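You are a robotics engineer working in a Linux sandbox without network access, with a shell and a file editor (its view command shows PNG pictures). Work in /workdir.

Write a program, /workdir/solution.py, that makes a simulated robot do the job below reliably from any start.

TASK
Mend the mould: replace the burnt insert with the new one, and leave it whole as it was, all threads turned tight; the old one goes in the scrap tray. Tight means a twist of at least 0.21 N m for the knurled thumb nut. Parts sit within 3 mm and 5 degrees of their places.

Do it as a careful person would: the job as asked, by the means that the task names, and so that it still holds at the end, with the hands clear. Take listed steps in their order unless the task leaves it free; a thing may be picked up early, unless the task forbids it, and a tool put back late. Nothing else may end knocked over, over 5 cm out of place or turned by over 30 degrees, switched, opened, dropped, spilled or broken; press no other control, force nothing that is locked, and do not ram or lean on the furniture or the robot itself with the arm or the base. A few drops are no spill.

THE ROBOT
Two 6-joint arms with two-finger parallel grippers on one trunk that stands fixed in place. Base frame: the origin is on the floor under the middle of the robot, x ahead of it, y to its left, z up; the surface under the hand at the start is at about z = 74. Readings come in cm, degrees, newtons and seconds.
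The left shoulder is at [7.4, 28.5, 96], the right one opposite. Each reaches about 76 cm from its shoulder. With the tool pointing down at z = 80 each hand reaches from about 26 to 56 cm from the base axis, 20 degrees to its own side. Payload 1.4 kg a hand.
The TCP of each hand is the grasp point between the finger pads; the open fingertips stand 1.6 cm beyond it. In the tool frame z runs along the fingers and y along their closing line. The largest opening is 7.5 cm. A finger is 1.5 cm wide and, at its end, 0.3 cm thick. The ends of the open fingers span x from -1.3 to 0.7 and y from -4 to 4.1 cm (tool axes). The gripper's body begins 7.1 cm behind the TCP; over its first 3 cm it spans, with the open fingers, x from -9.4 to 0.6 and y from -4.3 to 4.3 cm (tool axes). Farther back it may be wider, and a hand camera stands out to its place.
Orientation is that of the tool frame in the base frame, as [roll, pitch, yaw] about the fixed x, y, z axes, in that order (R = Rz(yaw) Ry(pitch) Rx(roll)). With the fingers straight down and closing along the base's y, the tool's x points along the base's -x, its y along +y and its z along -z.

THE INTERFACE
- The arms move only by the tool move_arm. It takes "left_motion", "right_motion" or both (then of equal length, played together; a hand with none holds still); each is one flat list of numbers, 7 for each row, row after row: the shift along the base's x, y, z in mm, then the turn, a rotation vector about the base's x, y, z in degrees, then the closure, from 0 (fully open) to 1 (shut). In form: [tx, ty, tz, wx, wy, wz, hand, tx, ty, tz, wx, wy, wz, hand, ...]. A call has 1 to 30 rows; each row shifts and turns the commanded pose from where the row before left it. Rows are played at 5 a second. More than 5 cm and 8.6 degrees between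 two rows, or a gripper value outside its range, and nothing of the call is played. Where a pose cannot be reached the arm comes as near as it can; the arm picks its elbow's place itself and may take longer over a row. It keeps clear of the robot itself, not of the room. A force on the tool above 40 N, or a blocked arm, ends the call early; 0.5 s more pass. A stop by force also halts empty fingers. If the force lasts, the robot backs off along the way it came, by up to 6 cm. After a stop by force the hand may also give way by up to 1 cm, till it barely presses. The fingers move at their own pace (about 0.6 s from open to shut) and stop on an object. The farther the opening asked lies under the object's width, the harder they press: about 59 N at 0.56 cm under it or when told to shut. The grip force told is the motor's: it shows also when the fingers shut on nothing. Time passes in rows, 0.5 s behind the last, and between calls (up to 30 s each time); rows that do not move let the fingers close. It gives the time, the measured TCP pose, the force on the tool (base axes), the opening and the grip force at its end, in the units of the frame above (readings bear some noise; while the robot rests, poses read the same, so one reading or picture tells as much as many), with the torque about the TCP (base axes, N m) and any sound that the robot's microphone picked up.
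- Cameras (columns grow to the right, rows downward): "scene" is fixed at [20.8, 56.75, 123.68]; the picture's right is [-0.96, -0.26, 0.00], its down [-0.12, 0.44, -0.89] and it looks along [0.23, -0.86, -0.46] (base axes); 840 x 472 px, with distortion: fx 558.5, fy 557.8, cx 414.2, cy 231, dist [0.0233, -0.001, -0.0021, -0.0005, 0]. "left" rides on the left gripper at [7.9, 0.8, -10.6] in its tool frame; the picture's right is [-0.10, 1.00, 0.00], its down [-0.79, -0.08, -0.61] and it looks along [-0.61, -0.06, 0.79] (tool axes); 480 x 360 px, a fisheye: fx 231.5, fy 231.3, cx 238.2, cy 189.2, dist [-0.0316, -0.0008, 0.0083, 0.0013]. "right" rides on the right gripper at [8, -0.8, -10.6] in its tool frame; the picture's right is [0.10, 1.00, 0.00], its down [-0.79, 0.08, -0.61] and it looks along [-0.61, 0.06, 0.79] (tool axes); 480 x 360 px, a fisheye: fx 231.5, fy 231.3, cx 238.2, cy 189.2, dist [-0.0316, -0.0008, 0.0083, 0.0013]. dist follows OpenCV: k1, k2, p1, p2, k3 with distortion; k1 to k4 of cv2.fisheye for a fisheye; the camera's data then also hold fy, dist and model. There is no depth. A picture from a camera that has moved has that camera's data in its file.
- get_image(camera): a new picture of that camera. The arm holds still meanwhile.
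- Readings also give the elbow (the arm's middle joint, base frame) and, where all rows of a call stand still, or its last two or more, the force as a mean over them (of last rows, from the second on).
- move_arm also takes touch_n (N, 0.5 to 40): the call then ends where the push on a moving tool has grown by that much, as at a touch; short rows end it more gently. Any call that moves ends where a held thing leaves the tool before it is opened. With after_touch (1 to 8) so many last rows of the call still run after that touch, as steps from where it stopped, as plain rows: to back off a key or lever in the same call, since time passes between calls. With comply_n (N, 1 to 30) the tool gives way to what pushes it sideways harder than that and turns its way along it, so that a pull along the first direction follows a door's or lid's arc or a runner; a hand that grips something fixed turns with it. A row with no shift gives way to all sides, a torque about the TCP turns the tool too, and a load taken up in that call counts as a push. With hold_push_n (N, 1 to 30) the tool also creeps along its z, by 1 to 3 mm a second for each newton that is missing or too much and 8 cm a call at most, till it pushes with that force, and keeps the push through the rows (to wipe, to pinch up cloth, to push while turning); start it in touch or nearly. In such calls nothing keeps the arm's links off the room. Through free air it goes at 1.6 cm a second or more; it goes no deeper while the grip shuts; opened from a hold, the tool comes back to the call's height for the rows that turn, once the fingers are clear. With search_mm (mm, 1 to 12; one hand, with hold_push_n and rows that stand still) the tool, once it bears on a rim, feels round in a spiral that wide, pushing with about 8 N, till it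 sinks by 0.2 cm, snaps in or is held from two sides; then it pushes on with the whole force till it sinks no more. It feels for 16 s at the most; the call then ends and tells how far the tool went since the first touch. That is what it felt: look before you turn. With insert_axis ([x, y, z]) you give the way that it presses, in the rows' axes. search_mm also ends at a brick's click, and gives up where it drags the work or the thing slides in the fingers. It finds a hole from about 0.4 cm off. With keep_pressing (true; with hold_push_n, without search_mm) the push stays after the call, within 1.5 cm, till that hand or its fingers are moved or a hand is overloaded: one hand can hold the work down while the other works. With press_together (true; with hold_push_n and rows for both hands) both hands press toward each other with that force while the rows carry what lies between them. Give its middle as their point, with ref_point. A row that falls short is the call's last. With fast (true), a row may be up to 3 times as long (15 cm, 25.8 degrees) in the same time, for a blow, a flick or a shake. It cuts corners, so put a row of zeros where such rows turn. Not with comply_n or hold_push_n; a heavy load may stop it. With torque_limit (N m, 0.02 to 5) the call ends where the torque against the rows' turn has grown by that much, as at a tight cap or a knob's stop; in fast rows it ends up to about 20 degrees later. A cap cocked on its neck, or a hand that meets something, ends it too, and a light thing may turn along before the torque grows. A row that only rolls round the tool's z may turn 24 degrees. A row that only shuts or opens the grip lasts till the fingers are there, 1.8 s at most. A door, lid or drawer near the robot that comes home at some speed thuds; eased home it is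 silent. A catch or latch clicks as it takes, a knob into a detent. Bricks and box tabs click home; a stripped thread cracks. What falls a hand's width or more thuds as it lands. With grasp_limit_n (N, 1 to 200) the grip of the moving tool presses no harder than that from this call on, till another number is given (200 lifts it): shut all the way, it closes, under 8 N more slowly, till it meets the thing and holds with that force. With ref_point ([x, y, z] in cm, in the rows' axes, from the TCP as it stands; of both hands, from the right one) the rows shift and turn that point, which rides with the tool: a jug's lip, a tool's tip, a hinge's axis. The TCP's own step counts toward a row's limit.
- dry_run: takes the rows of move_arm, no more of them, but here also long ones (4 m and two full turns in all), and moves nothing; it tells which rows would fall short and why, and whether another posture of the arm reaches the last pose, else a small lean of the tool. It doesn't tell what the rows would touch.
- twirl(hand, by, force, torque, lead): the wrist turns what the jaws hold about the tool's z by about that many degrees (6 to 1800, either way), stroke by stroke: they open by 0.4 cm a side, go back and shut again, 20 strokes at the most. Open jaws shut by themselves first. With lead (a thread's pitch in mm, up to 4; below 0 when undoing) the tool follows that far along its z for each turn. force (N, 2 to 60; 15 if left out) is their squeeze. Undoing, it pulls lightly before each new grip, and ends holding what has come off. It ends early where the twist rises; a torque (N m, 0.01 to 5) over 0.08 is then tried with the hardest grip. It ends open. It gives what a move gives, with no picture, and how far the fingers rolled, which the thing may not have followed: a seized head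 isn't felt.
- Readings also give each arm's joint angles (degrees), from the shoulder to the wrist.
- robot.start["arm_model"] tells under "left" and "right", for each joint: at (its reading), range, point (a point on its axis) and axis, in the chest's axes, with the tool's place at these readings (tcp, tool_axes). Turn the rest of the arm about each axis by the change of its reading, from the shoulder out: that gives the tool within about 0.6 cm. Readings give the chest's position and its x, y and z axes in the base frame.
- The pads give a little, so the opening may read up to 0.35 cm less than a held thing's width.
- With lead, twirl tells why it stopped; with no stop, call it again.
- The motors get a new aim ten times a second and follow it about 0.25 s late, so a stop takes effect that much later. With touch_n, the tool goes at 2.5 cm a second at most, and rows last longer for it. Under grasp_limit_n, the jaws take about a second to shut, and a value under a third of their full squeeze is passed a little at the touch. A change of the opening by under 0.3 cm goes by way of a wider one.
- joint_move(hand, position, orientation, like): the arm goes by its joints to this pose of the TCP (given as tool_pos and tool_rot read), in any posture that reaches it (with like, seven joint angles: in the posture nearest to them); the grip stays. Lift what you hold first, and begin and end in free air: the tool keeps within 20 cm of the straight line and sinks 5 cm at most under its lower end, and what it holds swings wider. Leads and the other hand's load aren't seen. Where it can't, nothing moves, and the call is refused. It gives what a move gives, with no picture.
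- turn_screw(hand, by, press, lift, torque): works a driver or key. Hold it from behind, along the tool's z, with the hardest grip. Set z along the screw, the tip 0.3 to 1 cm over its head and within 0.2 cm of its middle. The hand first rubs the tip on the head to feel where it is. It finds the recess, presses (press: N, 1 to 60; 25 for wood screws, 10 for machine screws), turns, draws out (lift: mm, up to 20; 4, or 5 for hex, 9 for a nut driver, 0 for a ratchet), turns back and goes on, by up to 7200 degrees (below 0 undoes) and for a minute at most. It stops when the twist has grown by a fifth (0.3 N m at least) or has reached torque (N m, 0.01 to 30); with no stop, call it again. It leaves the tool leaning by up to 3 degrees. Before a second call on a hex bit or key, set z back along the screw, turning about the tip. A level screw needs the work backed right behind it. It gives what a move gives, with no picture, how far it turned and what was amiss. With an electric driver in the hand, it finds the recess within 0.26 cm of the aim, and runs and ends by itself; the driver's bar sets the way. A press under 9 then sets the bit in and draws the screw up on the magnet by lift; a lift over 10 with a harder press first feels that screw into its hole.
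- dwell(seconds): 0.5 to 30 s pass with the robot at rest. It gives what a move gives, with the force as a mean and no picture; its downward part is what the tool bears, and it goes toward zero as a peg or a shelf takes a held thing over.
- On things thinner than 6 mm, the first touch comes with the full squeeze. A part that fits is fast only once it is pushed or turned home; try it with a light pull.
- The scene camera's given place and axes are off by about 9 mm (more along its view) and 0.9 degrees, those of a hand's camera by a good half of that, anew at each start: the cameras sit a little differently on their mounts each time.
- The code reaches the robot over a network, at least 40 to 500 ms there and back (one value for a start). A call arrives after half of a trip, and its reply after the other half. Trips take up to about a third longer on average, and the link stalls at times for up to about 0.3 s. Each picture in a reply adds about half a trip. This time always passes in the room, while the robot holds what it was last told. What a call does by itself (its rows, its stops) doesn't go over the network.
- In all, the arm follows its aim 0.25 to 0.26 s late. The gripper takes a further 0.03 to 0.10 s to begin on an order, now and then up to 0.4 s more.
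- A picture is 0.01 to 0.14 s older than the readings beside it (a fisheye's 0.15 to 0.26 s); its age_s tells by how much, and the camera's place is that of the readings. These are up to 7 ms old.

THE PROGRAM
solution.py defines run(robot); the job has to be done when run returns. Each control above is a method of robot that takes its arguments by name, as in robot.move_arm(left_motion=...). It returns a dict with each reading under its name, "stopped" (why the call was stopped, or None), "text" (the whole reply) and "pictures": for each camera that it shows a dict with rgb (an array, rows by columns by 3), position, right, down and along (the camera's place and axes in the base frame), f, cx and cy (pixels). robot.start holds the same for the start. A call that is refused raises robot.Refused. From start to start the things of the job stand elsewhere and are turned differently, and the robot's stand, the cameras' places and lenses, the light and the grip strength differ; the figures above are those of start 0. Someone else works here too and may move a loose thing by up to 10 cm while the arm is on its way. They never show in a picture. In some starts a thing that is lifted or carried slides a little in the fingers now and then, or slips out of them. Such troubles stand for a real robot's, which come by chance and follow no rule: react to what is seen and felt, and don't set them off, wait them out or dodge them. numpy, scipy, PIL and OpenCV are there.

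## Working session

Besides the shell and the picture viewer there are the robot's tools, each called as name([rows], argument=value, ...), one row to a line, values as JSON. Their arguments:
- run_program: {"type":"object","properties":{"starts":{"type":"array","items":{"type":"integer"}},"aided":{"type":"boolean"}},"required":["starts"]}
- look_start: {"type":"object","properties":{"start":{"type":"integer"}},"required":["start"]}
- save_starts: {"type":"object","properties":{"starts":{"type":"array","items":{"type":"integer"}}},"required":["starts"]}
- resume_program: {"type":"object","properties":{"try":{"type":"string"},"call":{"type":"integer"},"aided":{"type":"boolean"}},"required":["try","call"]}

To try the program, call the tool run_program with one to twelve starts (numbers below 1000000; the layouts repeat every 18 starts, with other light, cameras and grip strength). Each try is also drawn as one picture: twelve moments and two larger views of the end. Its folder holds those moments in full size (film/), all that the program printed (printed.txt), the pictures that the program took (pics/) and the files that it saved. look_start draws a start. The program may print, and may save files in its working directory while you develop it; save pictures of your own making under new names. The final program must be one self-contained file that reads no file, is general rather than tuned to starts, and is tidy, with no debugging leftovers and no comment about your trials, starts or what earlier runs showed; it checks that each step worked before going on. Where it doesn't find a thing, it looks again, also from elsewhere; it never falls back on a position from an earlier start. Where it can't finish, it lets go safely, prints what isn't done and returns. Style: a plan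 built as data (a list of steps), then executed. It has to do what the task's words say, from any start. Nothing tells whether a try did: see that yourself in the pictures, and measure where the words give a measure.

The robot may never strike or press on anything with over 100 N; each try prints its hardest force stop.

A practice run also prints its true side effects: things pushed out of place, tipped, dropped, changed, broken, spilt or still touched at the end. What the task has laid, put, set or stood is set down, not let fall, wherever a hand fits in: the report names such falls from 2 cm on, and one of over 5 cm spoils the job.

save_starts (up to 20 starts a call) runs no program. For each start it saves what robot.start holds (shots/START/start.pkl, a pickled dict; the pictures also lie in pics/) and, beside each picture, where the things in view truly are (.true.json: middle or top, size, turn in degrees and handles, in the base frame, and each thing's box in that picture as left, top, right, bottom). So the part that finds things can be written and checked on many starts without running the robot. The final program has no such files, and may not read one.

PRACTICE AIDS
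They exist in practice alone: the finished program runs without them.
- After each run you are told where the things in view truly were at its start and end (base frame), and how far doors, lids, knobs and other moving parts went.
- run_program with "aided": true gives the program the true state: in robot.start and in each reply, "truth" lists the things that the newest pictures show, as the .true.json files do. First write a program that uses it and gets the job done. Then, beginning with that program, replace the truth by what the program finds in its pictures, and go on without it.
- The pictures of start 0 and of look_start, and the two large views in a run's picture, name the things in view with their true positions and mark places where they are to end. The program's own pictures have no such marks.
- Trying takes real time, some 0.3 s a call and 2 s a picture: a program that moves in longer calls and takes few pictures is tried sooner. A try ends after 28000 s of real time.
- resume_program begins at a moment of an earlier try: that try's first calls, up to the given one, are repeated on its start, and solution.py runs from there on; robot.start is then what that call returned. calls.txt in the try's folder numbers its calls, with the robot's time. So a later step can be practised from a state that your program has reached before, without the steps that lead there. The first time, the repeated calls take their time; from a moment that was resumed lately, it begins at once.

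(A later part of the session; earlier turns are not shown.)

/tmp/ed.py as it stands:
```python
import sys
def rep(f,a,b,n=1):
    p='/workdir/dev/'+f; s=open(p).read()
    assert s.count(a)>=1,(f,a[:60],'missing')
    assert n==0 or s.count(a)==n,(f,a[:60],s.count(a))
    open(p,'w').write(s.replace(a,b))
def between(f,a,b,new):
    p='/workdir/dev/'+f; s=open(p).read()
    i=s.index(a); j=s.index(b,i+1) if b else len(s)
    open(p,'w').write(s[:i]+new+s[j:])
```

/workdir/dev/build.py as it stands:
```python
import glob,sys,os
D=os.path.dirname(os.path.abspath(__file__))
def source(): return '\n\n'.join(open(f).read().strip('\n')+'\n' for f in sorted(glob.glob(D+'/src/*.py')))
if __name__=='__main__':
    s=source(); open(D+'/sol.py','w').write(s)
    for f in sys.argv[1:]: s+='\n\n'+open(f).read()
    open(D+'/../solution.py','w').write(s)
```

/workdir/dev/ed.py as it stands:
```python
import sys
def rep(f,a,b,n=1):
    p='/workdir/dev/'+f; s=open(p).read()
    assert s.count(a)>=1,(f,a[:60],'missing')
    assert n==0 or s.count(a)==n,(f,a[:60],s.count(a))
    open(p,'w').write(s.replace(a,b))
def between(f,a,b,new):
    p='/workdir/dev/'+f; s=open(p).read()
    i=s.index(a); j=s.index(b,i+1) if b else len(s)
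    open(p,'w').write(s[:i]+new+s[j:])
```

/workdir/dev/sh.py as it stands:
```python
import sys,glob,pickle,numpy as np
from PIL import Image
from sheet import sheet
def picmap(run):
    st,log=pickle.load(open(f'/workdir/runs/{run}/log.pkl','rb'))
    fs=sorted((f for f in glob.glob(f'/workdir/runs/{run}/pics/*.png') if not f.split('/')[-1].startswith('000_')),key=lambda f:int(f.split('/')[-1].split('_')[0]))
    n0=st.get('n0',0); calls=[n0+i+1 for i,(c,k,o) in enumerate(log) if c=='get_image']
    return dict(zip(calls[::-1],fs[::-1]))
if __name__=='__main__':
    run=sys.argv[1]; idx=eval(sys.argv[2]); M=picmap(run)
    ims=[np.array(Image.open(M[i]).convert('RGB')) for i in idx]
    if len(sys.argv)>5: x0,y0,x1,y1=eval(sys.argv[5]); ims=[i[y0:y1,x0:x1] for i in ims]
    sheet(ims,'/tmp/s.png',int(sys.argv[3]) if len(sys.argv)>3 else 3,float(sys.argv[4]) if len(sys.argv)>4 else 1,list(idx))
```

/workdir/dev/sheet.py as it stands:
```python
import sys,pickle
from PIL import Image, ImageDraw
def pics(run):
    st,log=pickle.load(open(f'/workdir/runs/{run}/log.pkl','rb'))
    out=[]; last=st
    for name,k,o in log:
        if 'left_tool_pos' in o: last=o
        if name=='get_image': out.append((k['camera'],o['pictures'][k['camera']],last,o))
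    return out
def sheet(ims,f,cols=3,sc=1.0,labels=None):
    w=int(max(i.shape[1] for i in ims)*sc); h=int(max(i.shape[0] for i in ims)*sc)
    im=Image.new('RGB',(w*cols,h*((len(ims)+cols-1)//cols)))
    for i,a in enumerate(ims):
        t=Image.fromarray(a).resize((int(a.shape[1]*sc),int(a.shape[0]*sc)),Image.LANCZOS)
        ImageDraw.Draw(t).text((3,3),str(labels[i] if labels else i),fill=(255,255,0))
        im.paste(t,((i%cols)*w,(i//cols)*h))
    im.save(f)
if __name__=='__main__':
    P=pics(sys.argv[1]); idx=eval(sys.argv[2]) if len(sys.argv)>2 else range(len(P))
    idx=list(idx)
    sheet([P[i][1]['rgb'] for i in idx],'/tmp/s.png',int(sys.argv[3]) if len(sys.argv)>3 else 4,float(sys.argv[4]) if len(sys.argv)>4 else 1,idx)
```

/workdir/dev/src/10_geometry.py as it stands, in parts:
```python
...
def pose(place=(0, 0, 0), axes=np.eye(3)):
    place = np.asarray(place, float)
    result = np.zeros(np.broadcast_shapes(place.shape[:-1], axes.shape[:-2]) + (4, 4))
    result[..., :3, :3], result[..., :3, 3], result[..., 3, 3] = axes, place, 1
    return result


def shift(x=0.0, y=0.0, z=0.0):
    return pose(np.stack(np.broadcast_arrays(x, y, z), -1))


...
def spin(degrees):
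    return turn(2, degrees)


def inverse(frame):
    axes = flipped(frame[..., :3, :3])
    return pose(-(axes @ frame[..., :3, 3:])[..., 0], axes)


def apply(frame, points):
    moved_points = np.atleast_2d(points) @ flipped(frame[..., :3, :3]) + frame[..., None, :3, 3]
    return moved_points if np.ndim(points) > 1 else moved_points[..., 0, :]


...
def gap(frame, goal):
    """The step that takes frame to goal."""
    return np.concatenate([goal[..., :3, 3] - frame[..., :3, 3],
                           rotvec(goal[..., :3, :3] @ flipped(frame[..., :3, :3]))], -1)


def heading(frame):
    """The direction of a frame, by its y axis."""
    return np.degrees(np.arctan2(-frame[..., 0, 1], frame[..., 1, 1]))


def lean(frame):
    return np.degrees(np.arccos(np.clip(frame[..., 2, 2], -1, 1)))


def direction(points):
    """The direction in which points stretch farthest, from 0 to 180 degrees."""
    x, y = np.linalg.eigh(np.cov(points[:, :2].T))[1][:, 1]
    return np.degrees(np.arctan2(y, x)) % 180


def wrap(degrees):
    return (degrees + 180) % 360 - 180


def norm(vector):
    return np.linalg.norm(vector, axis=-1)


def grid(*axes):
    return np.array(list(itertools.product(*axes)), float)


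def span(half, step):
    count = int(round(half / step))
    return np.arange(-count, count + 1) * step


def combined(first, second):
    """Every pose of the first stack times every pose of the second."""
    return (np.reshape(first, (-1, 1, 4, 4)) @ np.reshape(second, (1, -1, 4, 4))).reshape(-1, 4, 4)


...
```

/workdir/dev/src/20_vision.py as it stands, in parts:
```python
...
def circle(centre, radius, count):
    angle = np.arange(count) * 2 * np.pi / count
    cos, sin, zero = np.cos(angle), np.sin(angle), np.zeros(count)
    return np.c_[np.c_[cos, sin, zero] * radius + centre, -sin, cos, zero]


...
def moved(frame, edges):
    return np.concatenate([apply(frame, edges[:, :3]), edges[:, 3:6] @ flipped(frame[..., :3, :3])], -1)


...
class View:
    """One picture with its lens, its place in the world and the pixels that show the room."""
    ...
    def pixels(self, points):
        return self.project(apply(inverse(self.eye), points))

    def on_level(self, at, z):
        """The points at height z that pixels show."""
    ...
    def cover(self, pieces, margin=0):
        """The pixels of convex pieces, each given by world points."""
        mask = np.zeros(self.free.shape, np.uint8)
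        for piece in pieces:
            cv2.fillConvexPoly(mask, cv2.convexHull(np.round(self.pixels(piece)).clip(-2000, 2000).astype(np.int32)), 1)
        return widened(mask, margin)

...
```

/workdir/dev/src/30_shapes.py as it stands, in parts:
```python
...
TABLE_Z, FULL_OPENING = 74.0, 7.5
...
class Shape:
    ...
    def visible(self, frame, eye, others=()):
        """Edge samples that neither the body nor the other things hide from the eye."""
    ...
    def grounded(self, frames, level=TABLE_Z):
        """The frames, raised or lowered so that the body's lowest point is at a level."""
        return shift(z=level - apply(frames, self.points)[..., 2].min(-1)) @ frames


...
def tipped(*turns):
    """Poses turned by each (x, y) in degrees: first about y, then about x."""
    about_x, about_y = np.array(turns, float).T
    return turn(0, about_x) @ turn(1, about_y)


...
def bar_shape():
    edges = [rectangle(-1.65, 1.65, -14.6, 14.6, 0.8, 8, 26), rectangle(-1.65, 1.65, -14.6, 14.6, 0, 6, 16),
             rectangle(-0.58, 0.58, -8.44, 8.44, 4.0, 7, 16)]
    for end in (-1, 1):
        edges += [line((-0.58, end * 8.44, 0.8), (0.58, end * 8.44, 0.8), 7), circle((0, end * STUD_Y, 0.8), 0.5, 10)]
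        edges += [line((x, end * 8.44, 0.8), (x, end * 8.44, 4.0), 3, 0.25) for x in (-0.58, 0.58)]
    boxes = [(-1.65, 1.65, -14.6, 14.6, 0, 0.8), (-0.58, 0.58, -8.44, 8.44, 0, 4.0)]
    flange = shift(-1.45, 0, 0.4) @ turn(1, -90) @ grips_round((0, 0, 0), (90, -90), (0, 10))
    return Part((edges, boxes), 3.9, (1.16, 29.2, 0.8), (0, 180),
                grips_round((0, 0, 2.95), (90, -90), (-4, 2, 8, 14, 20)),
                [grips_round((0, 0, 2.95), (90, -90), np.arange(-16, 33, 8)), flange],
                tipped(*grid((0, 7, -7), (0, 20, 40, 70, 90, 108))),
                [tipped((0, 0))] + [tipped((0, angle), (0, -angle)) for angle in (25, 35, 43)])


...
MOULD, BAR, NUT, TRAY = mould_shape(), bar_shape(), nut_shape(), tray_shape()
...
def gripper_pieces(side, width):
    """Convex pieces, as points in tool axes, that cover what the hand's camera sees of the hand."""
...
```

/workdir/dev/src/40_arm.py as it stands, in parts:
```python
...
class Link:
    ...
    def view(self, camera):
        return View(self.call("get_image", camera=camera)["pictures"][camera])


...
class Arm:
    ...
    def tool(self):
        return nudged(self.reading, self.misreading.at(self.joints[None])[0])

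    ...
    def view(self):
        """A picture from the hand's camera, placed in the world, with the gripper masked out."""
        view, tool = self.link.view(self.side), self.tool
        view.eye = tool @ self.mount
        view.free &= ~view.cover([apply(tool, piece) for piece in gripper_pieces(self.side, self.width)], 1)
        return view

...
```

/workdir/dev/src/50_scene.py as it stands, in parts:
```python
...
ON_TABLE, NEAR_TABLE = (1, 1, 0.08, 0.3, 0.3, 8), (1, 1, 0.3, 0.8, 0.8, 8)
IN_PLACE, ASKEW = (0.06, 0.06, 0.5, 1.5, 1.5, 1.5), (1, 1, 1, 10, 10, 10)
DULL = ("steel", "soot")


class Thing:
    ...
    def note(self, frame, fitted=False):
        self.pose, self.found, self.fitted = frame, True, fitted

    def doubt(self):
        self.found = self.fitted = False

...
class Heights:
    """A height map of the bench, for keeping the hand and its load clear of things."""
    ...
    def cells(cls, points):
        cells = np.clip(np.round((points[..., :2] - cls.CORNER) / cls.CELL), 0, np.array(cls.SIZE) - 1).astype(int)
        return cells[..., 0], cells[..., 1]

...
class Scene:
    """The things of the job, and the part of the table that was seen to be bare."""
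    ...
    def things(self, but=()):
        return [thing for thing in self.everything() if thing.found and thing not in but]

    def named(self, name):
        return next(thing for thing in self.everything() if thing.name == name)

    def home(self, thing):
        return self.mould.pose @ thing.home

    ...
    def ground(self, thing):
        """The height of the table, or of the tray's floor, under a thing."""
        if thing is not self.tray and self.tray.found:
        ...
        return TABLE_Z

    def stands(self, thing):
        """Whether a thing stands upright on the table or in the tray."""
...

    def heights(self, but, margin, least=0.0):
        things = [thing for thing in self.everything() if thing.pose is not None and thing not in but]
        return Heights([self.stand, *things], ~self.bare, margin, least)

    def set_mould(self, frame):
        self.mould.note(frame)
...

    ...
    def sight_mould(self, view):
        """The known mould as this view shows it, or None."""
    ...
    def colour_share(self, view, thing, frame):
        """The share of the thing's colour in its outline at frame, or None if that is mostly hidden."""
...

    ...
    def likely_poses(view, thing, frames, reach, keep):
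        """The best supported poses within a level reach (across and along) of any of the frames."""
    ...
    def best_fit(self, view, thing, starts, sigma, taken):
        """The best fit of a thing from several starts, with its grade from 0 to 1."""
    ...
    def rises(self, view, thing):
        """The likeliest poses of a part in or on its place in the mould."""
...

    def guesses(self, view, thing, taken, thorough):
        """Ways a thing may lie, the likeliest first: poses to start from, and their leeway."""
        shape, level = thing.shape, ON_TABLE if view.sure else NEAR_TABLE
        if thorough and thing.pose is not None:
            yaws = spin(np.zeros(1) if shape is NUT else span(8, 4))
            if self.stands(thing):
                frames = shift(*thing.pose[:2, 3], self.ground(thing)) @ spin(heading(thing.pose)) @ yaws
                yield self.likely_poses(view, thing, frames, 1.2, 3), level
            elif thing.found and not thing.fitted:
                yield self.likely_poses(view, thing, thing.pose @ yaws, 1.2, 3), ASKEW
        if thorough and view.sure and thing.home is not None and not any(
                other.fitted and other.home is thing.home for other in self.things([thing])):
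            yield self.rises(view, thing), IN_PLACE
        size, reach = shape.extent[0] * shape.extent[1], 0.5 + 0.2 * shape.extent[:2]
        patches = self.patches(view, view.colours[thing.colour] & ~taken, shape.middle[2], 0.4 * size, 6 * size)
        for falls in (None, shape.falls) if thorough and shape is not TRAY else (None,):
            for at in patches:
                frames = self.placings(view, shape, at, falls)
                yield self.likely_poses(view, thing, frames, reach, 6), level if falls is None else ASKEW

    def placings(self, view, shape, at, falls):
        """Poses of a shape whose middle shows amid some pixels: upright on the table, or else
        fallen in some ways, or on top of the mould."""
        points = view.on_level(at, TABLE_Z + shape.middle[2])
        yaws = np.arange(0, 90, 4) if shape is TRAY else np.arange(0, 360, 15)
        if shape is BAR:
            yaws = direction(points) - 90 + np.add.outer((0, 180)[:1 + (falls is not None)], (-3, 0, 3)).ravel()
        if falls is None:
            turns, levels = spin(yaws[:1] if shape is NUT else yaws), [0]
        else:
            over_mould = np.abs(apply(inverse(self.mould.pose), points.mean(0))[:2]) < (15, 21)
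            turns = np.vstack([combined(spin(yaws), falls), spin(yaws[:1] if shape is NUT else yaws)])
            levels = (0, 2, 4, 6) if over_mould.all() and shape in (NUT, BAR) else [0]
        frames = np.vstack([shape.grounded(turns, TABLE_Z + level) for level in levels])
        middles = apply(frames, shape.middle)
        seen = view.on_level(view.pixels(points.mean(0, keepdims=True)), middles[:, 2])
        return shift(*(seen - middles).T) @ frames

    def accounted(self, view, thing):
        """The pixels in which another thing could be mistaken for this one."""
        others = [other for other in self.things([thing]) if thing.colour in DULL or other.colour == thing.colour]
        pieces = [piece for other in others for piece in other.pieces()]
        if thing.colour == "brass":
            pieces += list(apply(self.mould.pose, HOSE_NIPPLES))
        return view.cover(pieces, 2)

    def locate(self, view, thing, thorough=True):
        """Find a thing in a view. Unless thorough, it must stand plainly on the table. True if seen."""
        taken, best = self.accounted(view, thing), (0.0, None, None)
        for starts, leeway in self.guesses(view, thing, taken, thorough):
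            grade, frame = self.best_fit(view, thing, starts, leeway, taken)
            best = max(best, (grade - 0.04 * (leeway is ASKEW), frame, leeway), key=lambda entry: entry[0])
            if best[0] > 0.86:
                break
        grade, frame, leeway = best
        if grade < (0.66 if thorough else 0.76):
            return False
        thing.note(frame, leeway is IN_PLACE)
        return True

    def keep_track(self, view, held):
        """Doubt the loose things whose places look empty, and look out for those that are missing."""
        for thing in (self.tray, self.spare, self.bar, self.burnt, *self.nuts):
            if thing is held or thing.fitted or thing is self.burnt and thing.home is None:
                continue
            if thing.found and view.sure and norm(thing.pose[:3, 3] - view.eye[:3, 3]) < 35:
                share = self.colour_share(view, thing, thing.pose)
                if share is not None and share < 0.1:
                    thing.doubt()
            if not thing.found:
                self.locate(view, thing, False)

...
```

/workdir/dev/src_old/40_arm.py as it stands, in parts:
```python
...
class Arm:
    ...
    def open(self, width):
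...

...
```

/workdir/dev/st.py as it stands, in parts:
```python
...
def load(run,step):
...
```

```bash
cd /workdir/dev; cat > hn.py <<'E'
"""offline harness: setup(run,call) -> scene with the poses known then, view (gripper masked), truth in the scene's frame"""
import build,sys,pickle,json,time,glob,functools; exec(build.source())
from sh import picmap
from PIL import Image
from sheet import sheet
np.set_printoptions(precision=2,suppress=True,linewidth=200)
@functools.lru_cache(2)
def data(run):
    d=f'/workdir/runs/{run}/'; st,log=pickle.load(open(d+'log.pkl','rb'))
    return picmap(run),pickle.load(open(d+'views.pkl','rb')),st,log,pickle.load(open(d+'states.pkl','rb'))[1]
NAMES={'right nut':'knurled thumb nut','left nut':'knurled thumb nut','new insert':'insert'}
class A: pass
def setup(run,c):
    M,views,st,log,states=data(run); j=json.load(open(M[c][:-4]+'.json')); j['rgb']=np.array(Image.open(M[c]).convert('RGB')); v=View(j)
    v.eye,poses=views[c][:2]; side=log[c-1][1]['camera']; S=states[max(states)][2]; arm=A(); arm.side=side; arm.mount=S['arms'][side=='left'][0]; arm.tool=v.eye@inverse(arm.mount)
    r=next(o for _,_,o in log[c-1::-1] if side+'_width' in o); arm.width=r[side+'_width']; arm.force=r[side+'_grip_force']
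    v.free&=~v.cover([apply(arm.tool,p) for p in gripper_pieces(side,arm.width)],1)
    sc=Scene(); P=dict(poses)
    if 'mould' not in P: return None
    sc.set_mould(P['mould']); sc.burnt.home=sc.spare.home=sc.inserts.pop(1).home
    for t in(sc.bar,*sc.nuts,sc.burnt,sc.spare,sc.tray):
        t.pose=None; t.doubt()
        if t.name in P: t.note(P[t.name],t.home is not None and norm(gap(P[t.name],sc.home(t))[:2])<.02)
    fit=sc.sight_mould(v); v.sure=fit is not None; v.fit=fit
    back=sc.mould.pose@inverse(S['M']); T=[]
    for t in log[c-1][2].get('truth',[]):
        if 'centre' in t: T.append(dict(t,at=apply(back,np.array(t['centre'],float))))
    return sc,v,arm,T
def err(t,T):
    p=apply(t.pose,t.shape.middle); c=[x for x in T if x['name']==NAMES.get(t.name,t.name)]
    if not c: return None,None
    x=min(c,key=lambda x:norm(x['at']-p)); return p-x['at'],x
def draw(v,things,k=1,box=None):
    im=cv2.resize(v.rgb.astype(np.uint8),None,fx=k,fy=k,interpolation=cv2.INTER_CUBIC)
    for t in things:
        for p in v.pixels(moved(t.pose,t.shape.visible(t.pose,v.eye[:3,3]))[:,:3]): cv2.circle(im,tuple(np.round((p+.5)*k-.5).astype(int).tolist()),1,(255,0,255),-1)
    return im
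LAST=[]
_bf=Scene.best_fit
def bf(s,v,t,st,sig,tk):
    r=_bf(s,v,t,st,sig,tk); LAST.append(({ON_TABLE:'T',NEAR_TABLE:'N',IN_PLACE:'P',ASKEW:'A'}[sig],round(float(r[0]),2))); return r
Scene.best_fit=bf
E
cat > /tmp/a.py <<'E'
from hn import *
for d in sorted(glob.glob('/workdir/runs/014*')):
    run=d.split('/')[-1]
    for n,tag,p,calls in pickle.load(open(d+'/drops.pkl','rb')):
        out=[]
        for c in calls[1:3]:
            sc,v,arm,T=setup(run,c); t=sc.named(n); t.pose=None; t.doubt(); LAST.clear(); t0=time.time()
            ok=sc.locate(v,t); g=max(LAST,key=lambda x:x[1]) if LAST else ''
            e,x=err(t,T) if ok else (None,None)
            out.append(f"{''.join(map(str,g))} "+(f"e{e.round(1)} {lean(t.pose):.0f}/{x['tilt']}" if x else 'FALSE' if ok else 'none')+f" {time.time()-t0:.0f}s")
        print(run[-3:],calls[1],n[:7],' | '.join(out),flush=True)
E
PYTHONPATH=.:$PYTHONPATH python3 /tmp/a.py 2>&1 | sed -E 's/ +/ /g' | head -60
```

```text
126 97 right n A0.93 e[ 0.4 0.1 -0.6] 50/52 1s | A0.95 e[0.1 0. 0.1] 50/52 1s
126 161 left nu A0.79 e[ 0.3 0.9 -0.8] 47/90 0s | A0.9 e[ 0. 0.4 -0.3] 89/90 0s
126 187 clamp b A0.74 e[ 0.2 1.7 -0.4] 4/0 2s | A0.84 e[ 0.2 -0.9 -0.3] 1/0 2s
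127 97 right n T0.93 e[ 0.1 -0. 0. ] 0/0 0s | T0.95 e[ 0. -0. 0.] 0/0 0s
127 161 left nu P0.0 none 0s | A0.86 e[-1. -1.7 0.8] 0/0 1s
127 183 clamp b A0.78 e[ 0.1 0.1 -0.4] 3/2 2s | A0.84 e[-0. 0.2 0.1] 4/2 2s
127 213 new ins T0.92 e[ 0.1 0. -0.1] 0/0 0s | T0.9 e[ 0.1 0. -0.1] 0/0 0s
128 97 right n P0.96 e[ 0.1 0. -0.2] 1/0 0s | P0.96 e[ 0. 0. -0.1] 0/0 0s
128 164 left nu A0.89 e[-0.2 0.1 0.3] 179/180 1s | A0.84 e[ 1.2 0.3 -1.1] 48/180 1s
128 189 clamp b P0.92 e[-0.1 -0.3 0.1] 2/0 0s | A0.84 e[0. 0.1 0.1] 2/0 2s
128 212 burnt i A0.87 e[ 0.1 0.1 -0.2] 93/90 2s | A0.91 e[ 0. 0.2 -0. ] 90/90 1s
128 235 new ins T0.92 e[ 0.1 0.1 -0.1] 0/0 0s | T0.93 e[ 0.1 0.1 -0.1] 0/0 0s
130 99 right n A0.92 e[-0. 0. 0.1] 92/90 1s | A0.94 e[ 0. 0.4 -0.5] 90/90 1s
130 163 left nu T0.93 e[ 0.1 -0.1 -0. ] 0/0 0s | T0.94 e[0. 0. 0.] 0/0 0s
130 191 clamp b A0.96 e[ 0. -0. 0.] 1/0 3s | A0.86 e[0. 0.4 0.1] 1/0 3s
131 98 right n A0.92 e[ 0.2 0.1 -0.2] 85/90 2s | A0.92 e[ 0.2 0.3 -0.4] 89/90 2s
131 162 left nu T0.9 e[ 0.1 -0. 0. ] 0/0 0s | T0.95 e[0.1 0. 0. ] 0/0 0s
131 187 clamp b A0.98 e[-0. 0. -0.] 1/0 2s | A0.86 e[-0. 1.3 -0.1] 1/0 2s
131 223 new ins T0.93 e[ 0.1 0.1 -0.1] 0/0 0s | N0.94 e[ 0. 0.3 -0.4] 1/0 0s
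132 100 right n T0.95 e[0.1 0.1 0. ] 0/0 0s | T0.96 e[0. 0. 0.] 0/0 0s
132 166 left nu A0.96 e[ 0.4 -0.2 -0.6] 4/0 2s | A0.97 e[ 0.2 0.1 -0.2] 2/0 2s
132 221 new ins T0.92 e[-0.1 0.1 -0.1] 0/0 0s | T0.96 e[ 0.1 0.1 -0.1] 0/0 0s
133 97 right n A0.96 e[ 0.4 0.2 -0.6] 3/0 1s | A0.94 e[-0. 0.1 -0.1] 0/0 1s
133 161 left nu T0.92 e[ 0.1 0. -0. ] 0/0 0s | T0.95 e[ 0. 0.1 -0. ] 0/0 0s
133 184 clamp b P0.96 e[-0. 0.1 -0. ] 1/0 0s | P0.88 e[0. 0. 0.] 0/0 0s
133 207 burnt i A0.9 e[ 0. 0.1 -0.4] 90/90 2s | A0.96 e[-0.1 0. -0.1] 90/90 1s
134 99 right n P0.0 none 1s | A0.94 e[-0. 0.1 0.1] 177/180 1s
134 173 left nu A0.72 e[-0.1 0.3 -0.3] 176/90 1s | A0.96 e[-0.1 0.6 -0.8] 89/90 2s
134 202 burnt i A0.97 e[ 0.1 0. -0.1] 90/90 1s | A0.89 e[-11.6 28.9 -0.6] 91/90 2s
134 223 new ins T0.89 e[ 0. 0.1 -0.1] 0/0 0s | T0.93 e[ 0. 0.1 -0.1] 0/0 0s
137 98 right n A0.78 e[ 0.7 -1. -1.4] 170/90 0s | P0.0 none 0s
137 166 left nu T0.92 e[ 0. -0.1 -0. ] 0/0 0s | T0.93 e[ 0. 0. -0.] 0/0 0s
137 188 clamp b A0.95 e[ 0. -0.6 -0.5] 108/108 1s | A0.97 e[-0.2 0.1 -0.3] 108/108 1s
137 209 burnt i P0.84 e[0. 0. 0.1] 0/0 1s | P0.88 e[ 0. -0. 0.1] 1/0 0s
137 232 new ins A0.88 e[ 2.5 -44.5 -1.6] 147/0 1s | T0.94 e[ 0. 0.1 -0. ] 0/0 0s
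138 97 right n T0.96 e[0. 0. 0.] 0/0 0s | T0.94 e[0. 0. 0.] 0/0 0s
139 97 right n A0.94 e[ 0. -0. 0.1] 53/53 1s | A0.95 e[ 0. -0.1 0.3] 51/53 1s
139 161 left nu A0.81 e[ 3.1 -10.5 -5.1] 140/53 0s | A0.62 none 1s
139 185 clamp b A0.97 e[ 0. -0.1 -0. ] 1/0 2s | A0.92 e[ 0. -0.3 0. ] 1/0 2s
142 98 right n A0.95 e[ 0.3 0.1 -0.2] 168/180 1s | A0.91 e[ 0. 0.1 -0.1] 178/180 1s
142 177 left nu A0.96 e[0.1 0.1 0.1] 46/48 1s | A0.95 e[ 0.1 0.1 -0.1] 46/48 1s
142 200 clamp b A0.93 e[ 0. 0. -0.] 0/0 2s | A0.95 e[-0. 0. 0.] 2/0 3s
142 232 new ins T0.87 e[ 0.1 0. -0. ] 0/0 0s | T0.96 e[ 0. -0. 0.] 0/0 0s
```

```bash
cd /workdir/dev; cat > /tmp/e3.py <<'E'
from ed import *
f='src/50_scene.py'
rep(f,'IN_PLACE, ASKEW = (0.06, 0.06, 0.5, 1.5, 1.5, 1.5), (1, 1, 1, 10, 10, 10)','IN_PLACE, LYING, ASKEW = (0.06, 0.06, 0.5, 1.5, 1.5, 1.5), (1, 1, 0.15, 2, 2, 10), (1, 1, 1, 10, 10, 10)')
rep(f,'''    def heights(self''','''    def near_mould(self, place):
        return (np.abs(apply(inverse(self.mould.pose), place)[:2]) < (12, 19)).all()

    def heights(self''')
between(f,'    def guesses(','    def accounted(','''    def guesses(self, view, thing, taken, thorough):
        """Ways a thing may lie, in rounds with the likeliest first. Each guess is some poses to
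        start from and their leeway."""
        shape, level = thing.shape, ON_TABLE if view.sure else NEAR_TABLE
        if thorough and thing.pose is not None:
            yaws = spin(np.zeros(1) if shape is NUT else span(8, 4))
            if self.stands(thing):
                frames = shift(*thing.pose[:2, 3], self.ground(thing)) @ spin(heading(thing.pose)) @ yaws
                yield [(self.likely_poses(view, thing, frames, 1.2, 3), level)]
            elif thing.found and not thing.fitted:
                yield [(self.likely_poses(view, thing, thing.pose @ yaws, 1.2, 3), ASKEW)]
        if thorough and view.sure and thing.home is not None and not any(
                other.fitted and other.home is thing.home for other in self.things([thing])):
            yield [(self.rises(view, thing), IN_PLACE)]
        size, reach = shape.extent[0] * shape.extent[1], 0.5 + 0.2 * shape.extent[:2]
        patches = self.patches(view, view.colours[thing.colour] & ~taken, shape.middle[2], 0.4 * size, 6 * size)
        patches = [view.on_level(at, TABLE_Z + shape.middle[2]) for at in patches]
        yield [(self.likely_poses(view, thing, self.placings(view, shape, patch), reach, 6), level)
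               for patch in patches]
        if thorough and shape is not TRAY:
            yield [(self.likely_poses(view, thing, self.placings(view, shape, patch, shape.falls), reach, 8),
                    ASKEW if self.near_mould(patch.mean(0)) else LYING) for patch in patches]

    def placings(self, view, shape, patch, falls=None):
        """Poses of a shape whose middle shows amid a patch of points: upright on the table, or else
        fallen in some ways, also on top of the mould."""
        yaws = np.arange(0, 90, 4) if shape is TRAY else np.arange(0, 360, 15)
        if shape is BAR:
            yaws = direction(patch) - 90 + np.array([-3, 0, 3])
        turns, levels = spin(yaws[:1] if shape is NUT else yaws), [0]
        if falls is not None:
            turns = np.vstack([turns, combined(spin(yaws), falls)])
            levels = (0, 2, 4, 6) if self.near_mould(patch.mean(0)) and shape in (NUT, BAR) else [0]
        frames = np.vstack([shape.grounded(turns, TABLE_Z + level) for level in levels])
        middles = apply(frames, shape.middle)
        seen = view.on_level(view.pixels(patch.mean(0, keepdims=True)), middles[:, 2])
        return shift(*(seen - middles).T) @ frames

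''')
between(f,'    def locate(','    def keep_track(','''    def unlikeliness(self, thing, frame):
        """How much speaks against a thing having come to frame: it is far off, sunk into the table,
        or where something else stood before."""
        points = apply(frame, thing.shape.filling)
        sunk = max(TABLE_Z - 0.3 - points[:, 2].min(), 0)
        if thing.pose is None:
            return sunk
        far = min(0.003 * norm(frame[:3, 3] - thing.pose[:3, 3]), 0.1)
        return sunk + far + 0.15 * (far > 0.01) * (1 - self.bare[Heights.cells(points)].mean())

    def locate(self, view, thing, thorough=True, least=0.66):
        """Find a thing in a view; unless thorough, only if it stands plainly on the table.
        Gives the grade of the find, or 0 if there is none with more than the least grade."""
        taken, best = self.accounted(view, thing), (least, None, None)
        for guesses in self.guesses(view, thing, taken, thorough):
            for starts, leeway in guesses:
                grade, frame = self.best_fit(view, thing, starts, leeway, taken)
                if grade:
                    grade -= self.unlikeliness(thing, frame) + 0.03 * (leeway in (LYING, ASKEW))
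                    best = max(best, (grade, frame, leeway), key=lambda entry: entry[0])
            if best[0] > PLAIN:
                break
        grade, frame, leeway = best
        if frame is None:
            return 0
        thing.note(frame, leeway is IN_PLACE)
        return grade

''')
rep(f,'self.locate(view, thing, False)','self.locate(view, thing, False, 0.76)')
rep(f,'DULL = ("steel", "soot")\n','DULL = ("steel", "soot")\nPLAIN = 0.85  # the grade of a find that leaves no doubt\n')
rep('src/30_shapes.py','tipped(*grid((0, 7, -7), (0, 20, 40, 70, 90, 108)))','tipped(*grid((0, 7, -7), (0, 25, -25, 50, -50, 80, -80, 108, -108)))')
rep('hn.py',"ASKEW:'A'","ASKEW:'A',LYING:'L'")
rep('hn.py',"    fit=sc.sight_mould(v)","    sc.bare=S['bare']\n    fit=sc.sight_mould(v)")
E
PYTHONPATH=.:$PYTHONPATH python3 /tmp/e3.py; cat > /tmp/a.py <<'E'
from hn import *
import collections
# regular views: loose things, tracked (thorough) and from scratch (not thorough); in-place search when it is not there
R=collections.defaultdict(list); bad=[]
rng=np.random.default_rng(0)
for run in sys.argv[1:]:
    M,views,*_=data(run)
    for c in sorted(views)[8::2]:
        s=setup(run,c)
        if not s: continue
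        sc,v,arm,T=s
        for t in (sc.spare,sc.tray,sc.bar,*sc.nuts,sc.burnt):
            if not t.found or t.fitted or not sc.stands(t) or t is sc.burnt: continue
            if arm.force>5 and norm(t.pose[:3,3]-arm.tool[:3,3])<6: continue
            P=t.pose; sh=sc.colour_share(v,t,P); d=norm(P[:3,3]-v.eye[:3,3]); e0,x=err(t,T)
            if sh is not None and d<35: R[t.name[-6:]+' share'].append(sh)
            if sh is not None and d<24 and rng.random()<.5:
                g=sc.locate(v,t); e,x=err(t,T); R[t.name[-6:]+' track'].append((g,norm(e[:2]) if g and x else 0,abs(e[2]) if g and x else 0))
                if g<.75 or x is None or norm(e)>.6 or not sc.stands(t): bad.append((run[-3:],c,t.name,'track',round(g,2),e,round(d),v.sure,round(lean(t.pose))))
            t.pose=None; t.doubt(); g=sc.locate(v,t,False,.5)
            if g:
                e,x=err(t,T); ok=x is not None and norm(e)<2 and (t is not sc.spare or abs(wrap(heading(t.pose)-heading(P)))<15)
                R[t.name[-6:]+(' new ok' if ok else ' new false')].append(g)
                if not ok and g>.7: bad.append((run[-3:],c,t.name,'false',round(g,2),t.pose[:3,3],e))
            t.note(P)
for k in sorted(R): a=np.array(R[k]); print(k,len(a),np.percentile(a,[0,5,25,50,95,100],axis=0).T.round(2).tolist())
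for b in bad[:25]: print(*b)
E
(PYTHONPATH=.:$PYTHONPATH python3 /tmp/a.py 013_start110 013_start112 013_start119 > /tmp/o1 2>&1 & PYTHONPATH=.:$PYTHONPATH python3 /tmp/a.py 013_start121 013_start125 013_start114 013_start113 > /tmp/o2 2>&1; wait); head -50 /tmp/o1 /tmp/o2 | sed -E 's/ +/ /g'
```

```text
==> /tmp/o1 <==
ft nut new false 1 [0.51, 0.51, 0.51, 0.51, 0.51, 0.51]
ft nut new ok 31 [0.85, 0.87, 0.91, 0.93, 0.96, 0.97]
ft nut share 23 [0.81, 0.84, 0.94, 1.0, 1.0, 1.0]
ft nut track 4 [[0.89, 0.9, 0.91, 0.92, 0.94, 0.94], [0.02, 0.04, 0.11, 0.19, 0.44, 0.47], [0.03, 0.04, 0.05, 0.12, 0.22, 0.23]]
ht nut new ok 32 [0.67, 0.72, 0.94, 0.95, 0.97, 0.98]
ht nut share 25 [0.99, 1.0, 1.0, 1.0, 1.0, 1.0]
ht nut track 1 [[0.9, 0.9, 0.9, 0.9, 0.9, 0.9], [0.04, 0.04, 0.04, 0.04, 0.04, 0.04], [0.03, 0.03, 0.03, 0.03, 0.03, 0.03]]
insert new false 3 [0.67, 0.68, 0.71, 0.76, 0.79, 0.79]
insert new ok 29 [0.88, 0.88, 0.91, 0.92, 0.97, 0.98]
insert share 25 [0.91, 0.94, 0.98, 1.0, 1.0, 1.0]
insert track 3 [[0.91, 0.91, 0.91, 0.91, 0.92, 0.92], [0.04, 0.04, 0.05, 0.06, 0.07, 0.07], [0.03, 0.03, 0.05, 0.07, 0.07, 0.07]]
mp bar new false 8 [0.53, 0.54, 0.62, 0.66, 0.74, 0.75]
mp bar new ok 13 [0.67, 0.77, 0.87, 0.89, 0.93, 0.94]
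mp bar share 20 [0.98, 0.99, 0.99, 1.0, 1.0, 1.0]
mp bar track 11 [[0.86, 0.86, 0.88, 0.9, 0.94, 0.94], [0.06, 0.07, 0.08, 0.12, 0.55, 0.55], [0.01, 0.01, 0.02, 0.04, 0.14, 0.16]]
p tray new false 3 [0.5, 0.51, 0.53, 0.55, 0.66, 0.67]
p tray new ok 72 [0.55, 0.59, 0.74, 0.82, 0.94, 0.97]
p tray share 52 [0.64, 0.69, 0.81, 0.89, 0.98, 1.0]
p tray track 10 [[0.79, 0.82, 0.88, 0.9, 0.94, 0.94], [0.05, 0.07, 0.14, 0.18, 0.33, 0.34], [0.03, 0.04, 0.08, 0.12, 0.24, 0.27]]
112 103 new insert false 0.76 [ 26.1 -12.94 74. ] [-1.28 -0.78 -0. ]
112 109 new insert false 0.79 [ 26.27 -12.98 74.01] [-1.11 -0.82 0.01]
112 176 clamp bar false 0.71 [34.15 -9.2 74.04] [ 0.25 -3.14 0.04]
119 224 clamp bar false 0.75 [32.21 -7.21 74.02] [ 0.06 -3.33 0.02]

==> /tmp/o2 <==
ft nut new false 2 [0.55, 0.55, 0.56, 0.56, 0.58, 0.58]
ft nut new ok 39 [0.52, 0.67, 0.8, 0.94, 0.97, 0.97]
ft nut share 26 [0.93, 0.97, 1.0, 1.0, 1.0, 1.0]
ft nut track 2 [[0.93, 0.93, 0.94, 0.95, 0.96, 0.97], [0.04, 0.04, 0.04, 0.05, 0.06, 0.06], [0.03, 0.03, 0.04, 0.06, 0.08, 0.08]]
ht nut new false 2 [0.58, 0.58, 0.6, 0.62, 0.65, 0.66]
ht nut new ok 33 [0.5, 0.61, 0.91, 0.94, 0.97, 0.98]
ht nut share 26 [1.0, 1.0, 1.0, 1.0, 1.0, 1.0]
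ht nut track 5 [[0.92, 0.92, 0.92, 0.95, 0.97, 0.97], [0.04, 0.06, 0.13, 0.15, 0.22, 0.23], [0.04, 0.05, 0.11, 0.12, 0.14, 0.14]]
insert new false 3 [0.7, 0.72, 0.8, 0.89, 0.89, 0.89]
insert new ok 36 [0.66, 0.73, 0.87, 0.93, 0.97, 0.98]
insert share 29 [0.46, 0.98, 1.0, 1.0, 1.0, 1.0]
insert track 7 [[0.78, 0.81, 0.89, 0.92, 0.96, 0.98], [0.03, 0.03, 0.03, 0.09, 0.62, 0.77], [0.04, 0.04, 0.06, 0.18, 0.34, 0.4]]
mp bar new false 4 [0.6, 0.61, 0.64, 0.69, 0.79, 0.81]
mp bar new ok 30 [0.71, 0.83, 0.84, 0.88, 0.96, 0.99]
mp bar share 35 [0.87, 0.88, 0.98, 1.0, 1.0, 1.0]
mp bar track 15 [[0.88, 0.88, 0.9, 0.91, 0.95, 0.96], [0.02, 0.02, 0.03, 0.04, 0.11, 0.11], [0.0, 0.0, 0.01, 0.04, 0.06, 0.07]]
p tray new ok 73 [0.54, 0.6, 0.75, 0.85, 0.94, 0.95]
p tray share 39 [0.7, 0.78, 0.86, 0.93, 0.99, 1.0]
p tray track 6 [[0.0, 0.2, 0.79, 0.83, 0.9, 0.91], [0.0, 0.06, 0.24, 0.25, 0.39, 0.41], [0.0, 0.0, 0.03, 0.14, 0.37, 0.4]]
121 103 new insert false 0.89 [33.44 -2.16 74. ] [ 0.14 -0.78 0. ]
121 109 new insert false 0.89 [33.44 -2.13 74. ] [ 0.14 -0.75 0. ]
121 186 new insert track 0.78 [-0.04 -0.76 -0.4 ] 17 True 90
121 204 clamp bar false 0.81 [ 26.39 -10.42 73.98] [ 0.49 -2.45 -0.02]
125 242 clamp bar false 0.73 [ 38.19 -19.02 74.02] [ 0.18 -3.14 0.02]
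114 35 new insert false 0.7 [ 52.09 -25.89 74. ] [ 0.48 -0.56 0. ]
114 41 new insert track 0.92 [0.22 0.18 0.19] 21 True 92
113 185 scrap tray track 0 [ 0.35 0.45 -0.44] 22 False 0
```

```bash
cd /workdir/dev; cat > /tmp/a.py <<'E'
from hn import *
ims=[];L=[('013_start112',103),('013_start121',103),('013_start121',186),('013_start114',41)]
for run,c in L:
    sc,v,arm,T=setup(run,c); t=sc.spare; P=t.pose; x,y=np.clip(np.round(v.pixels(apply(P,t.shape.middle))).astype(int),50,(430,310))
    ims.append(draw(v,[t],3)[3*y-150:3*y+150,3*x-150:3*x+150])
    LAST.clear(); 
    if c==103: t.pose=None; t.doubt()
    g=sc.locate(v,t,c!=103); print(c,LAST,heading(P),heading(t.pose),err(t,T)[1]['yaw'])
    ims.append(draw(v,[t],3)[3*y-150:3*y+150,3*x-150:3*x+150])
sheet(ims,'/tmp/s.png',4,1,list(range(8)))
E
PYTHONPATH=.:$PYTHONPATH python3 /tmp/a.py
```

```text
103 [('T', 0.0), ('T', 0.76)] 35.854708017650395 -151.86861843402502 -57.0
103 [('T', 0.0), ('T', 0.89)] 139.33680299953895 -132.73712857164156 51.0
186 [('T', 0.71), ('P', 0.0), ('T', 0.71), ('L', 0.82)] 139.33680299953895 111.31972681155021 51.0
41 [('T', 0.82), ('T', 0.77), ('L', 0.96)] -112.31115511093324 68.4082228657794 160.0
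```

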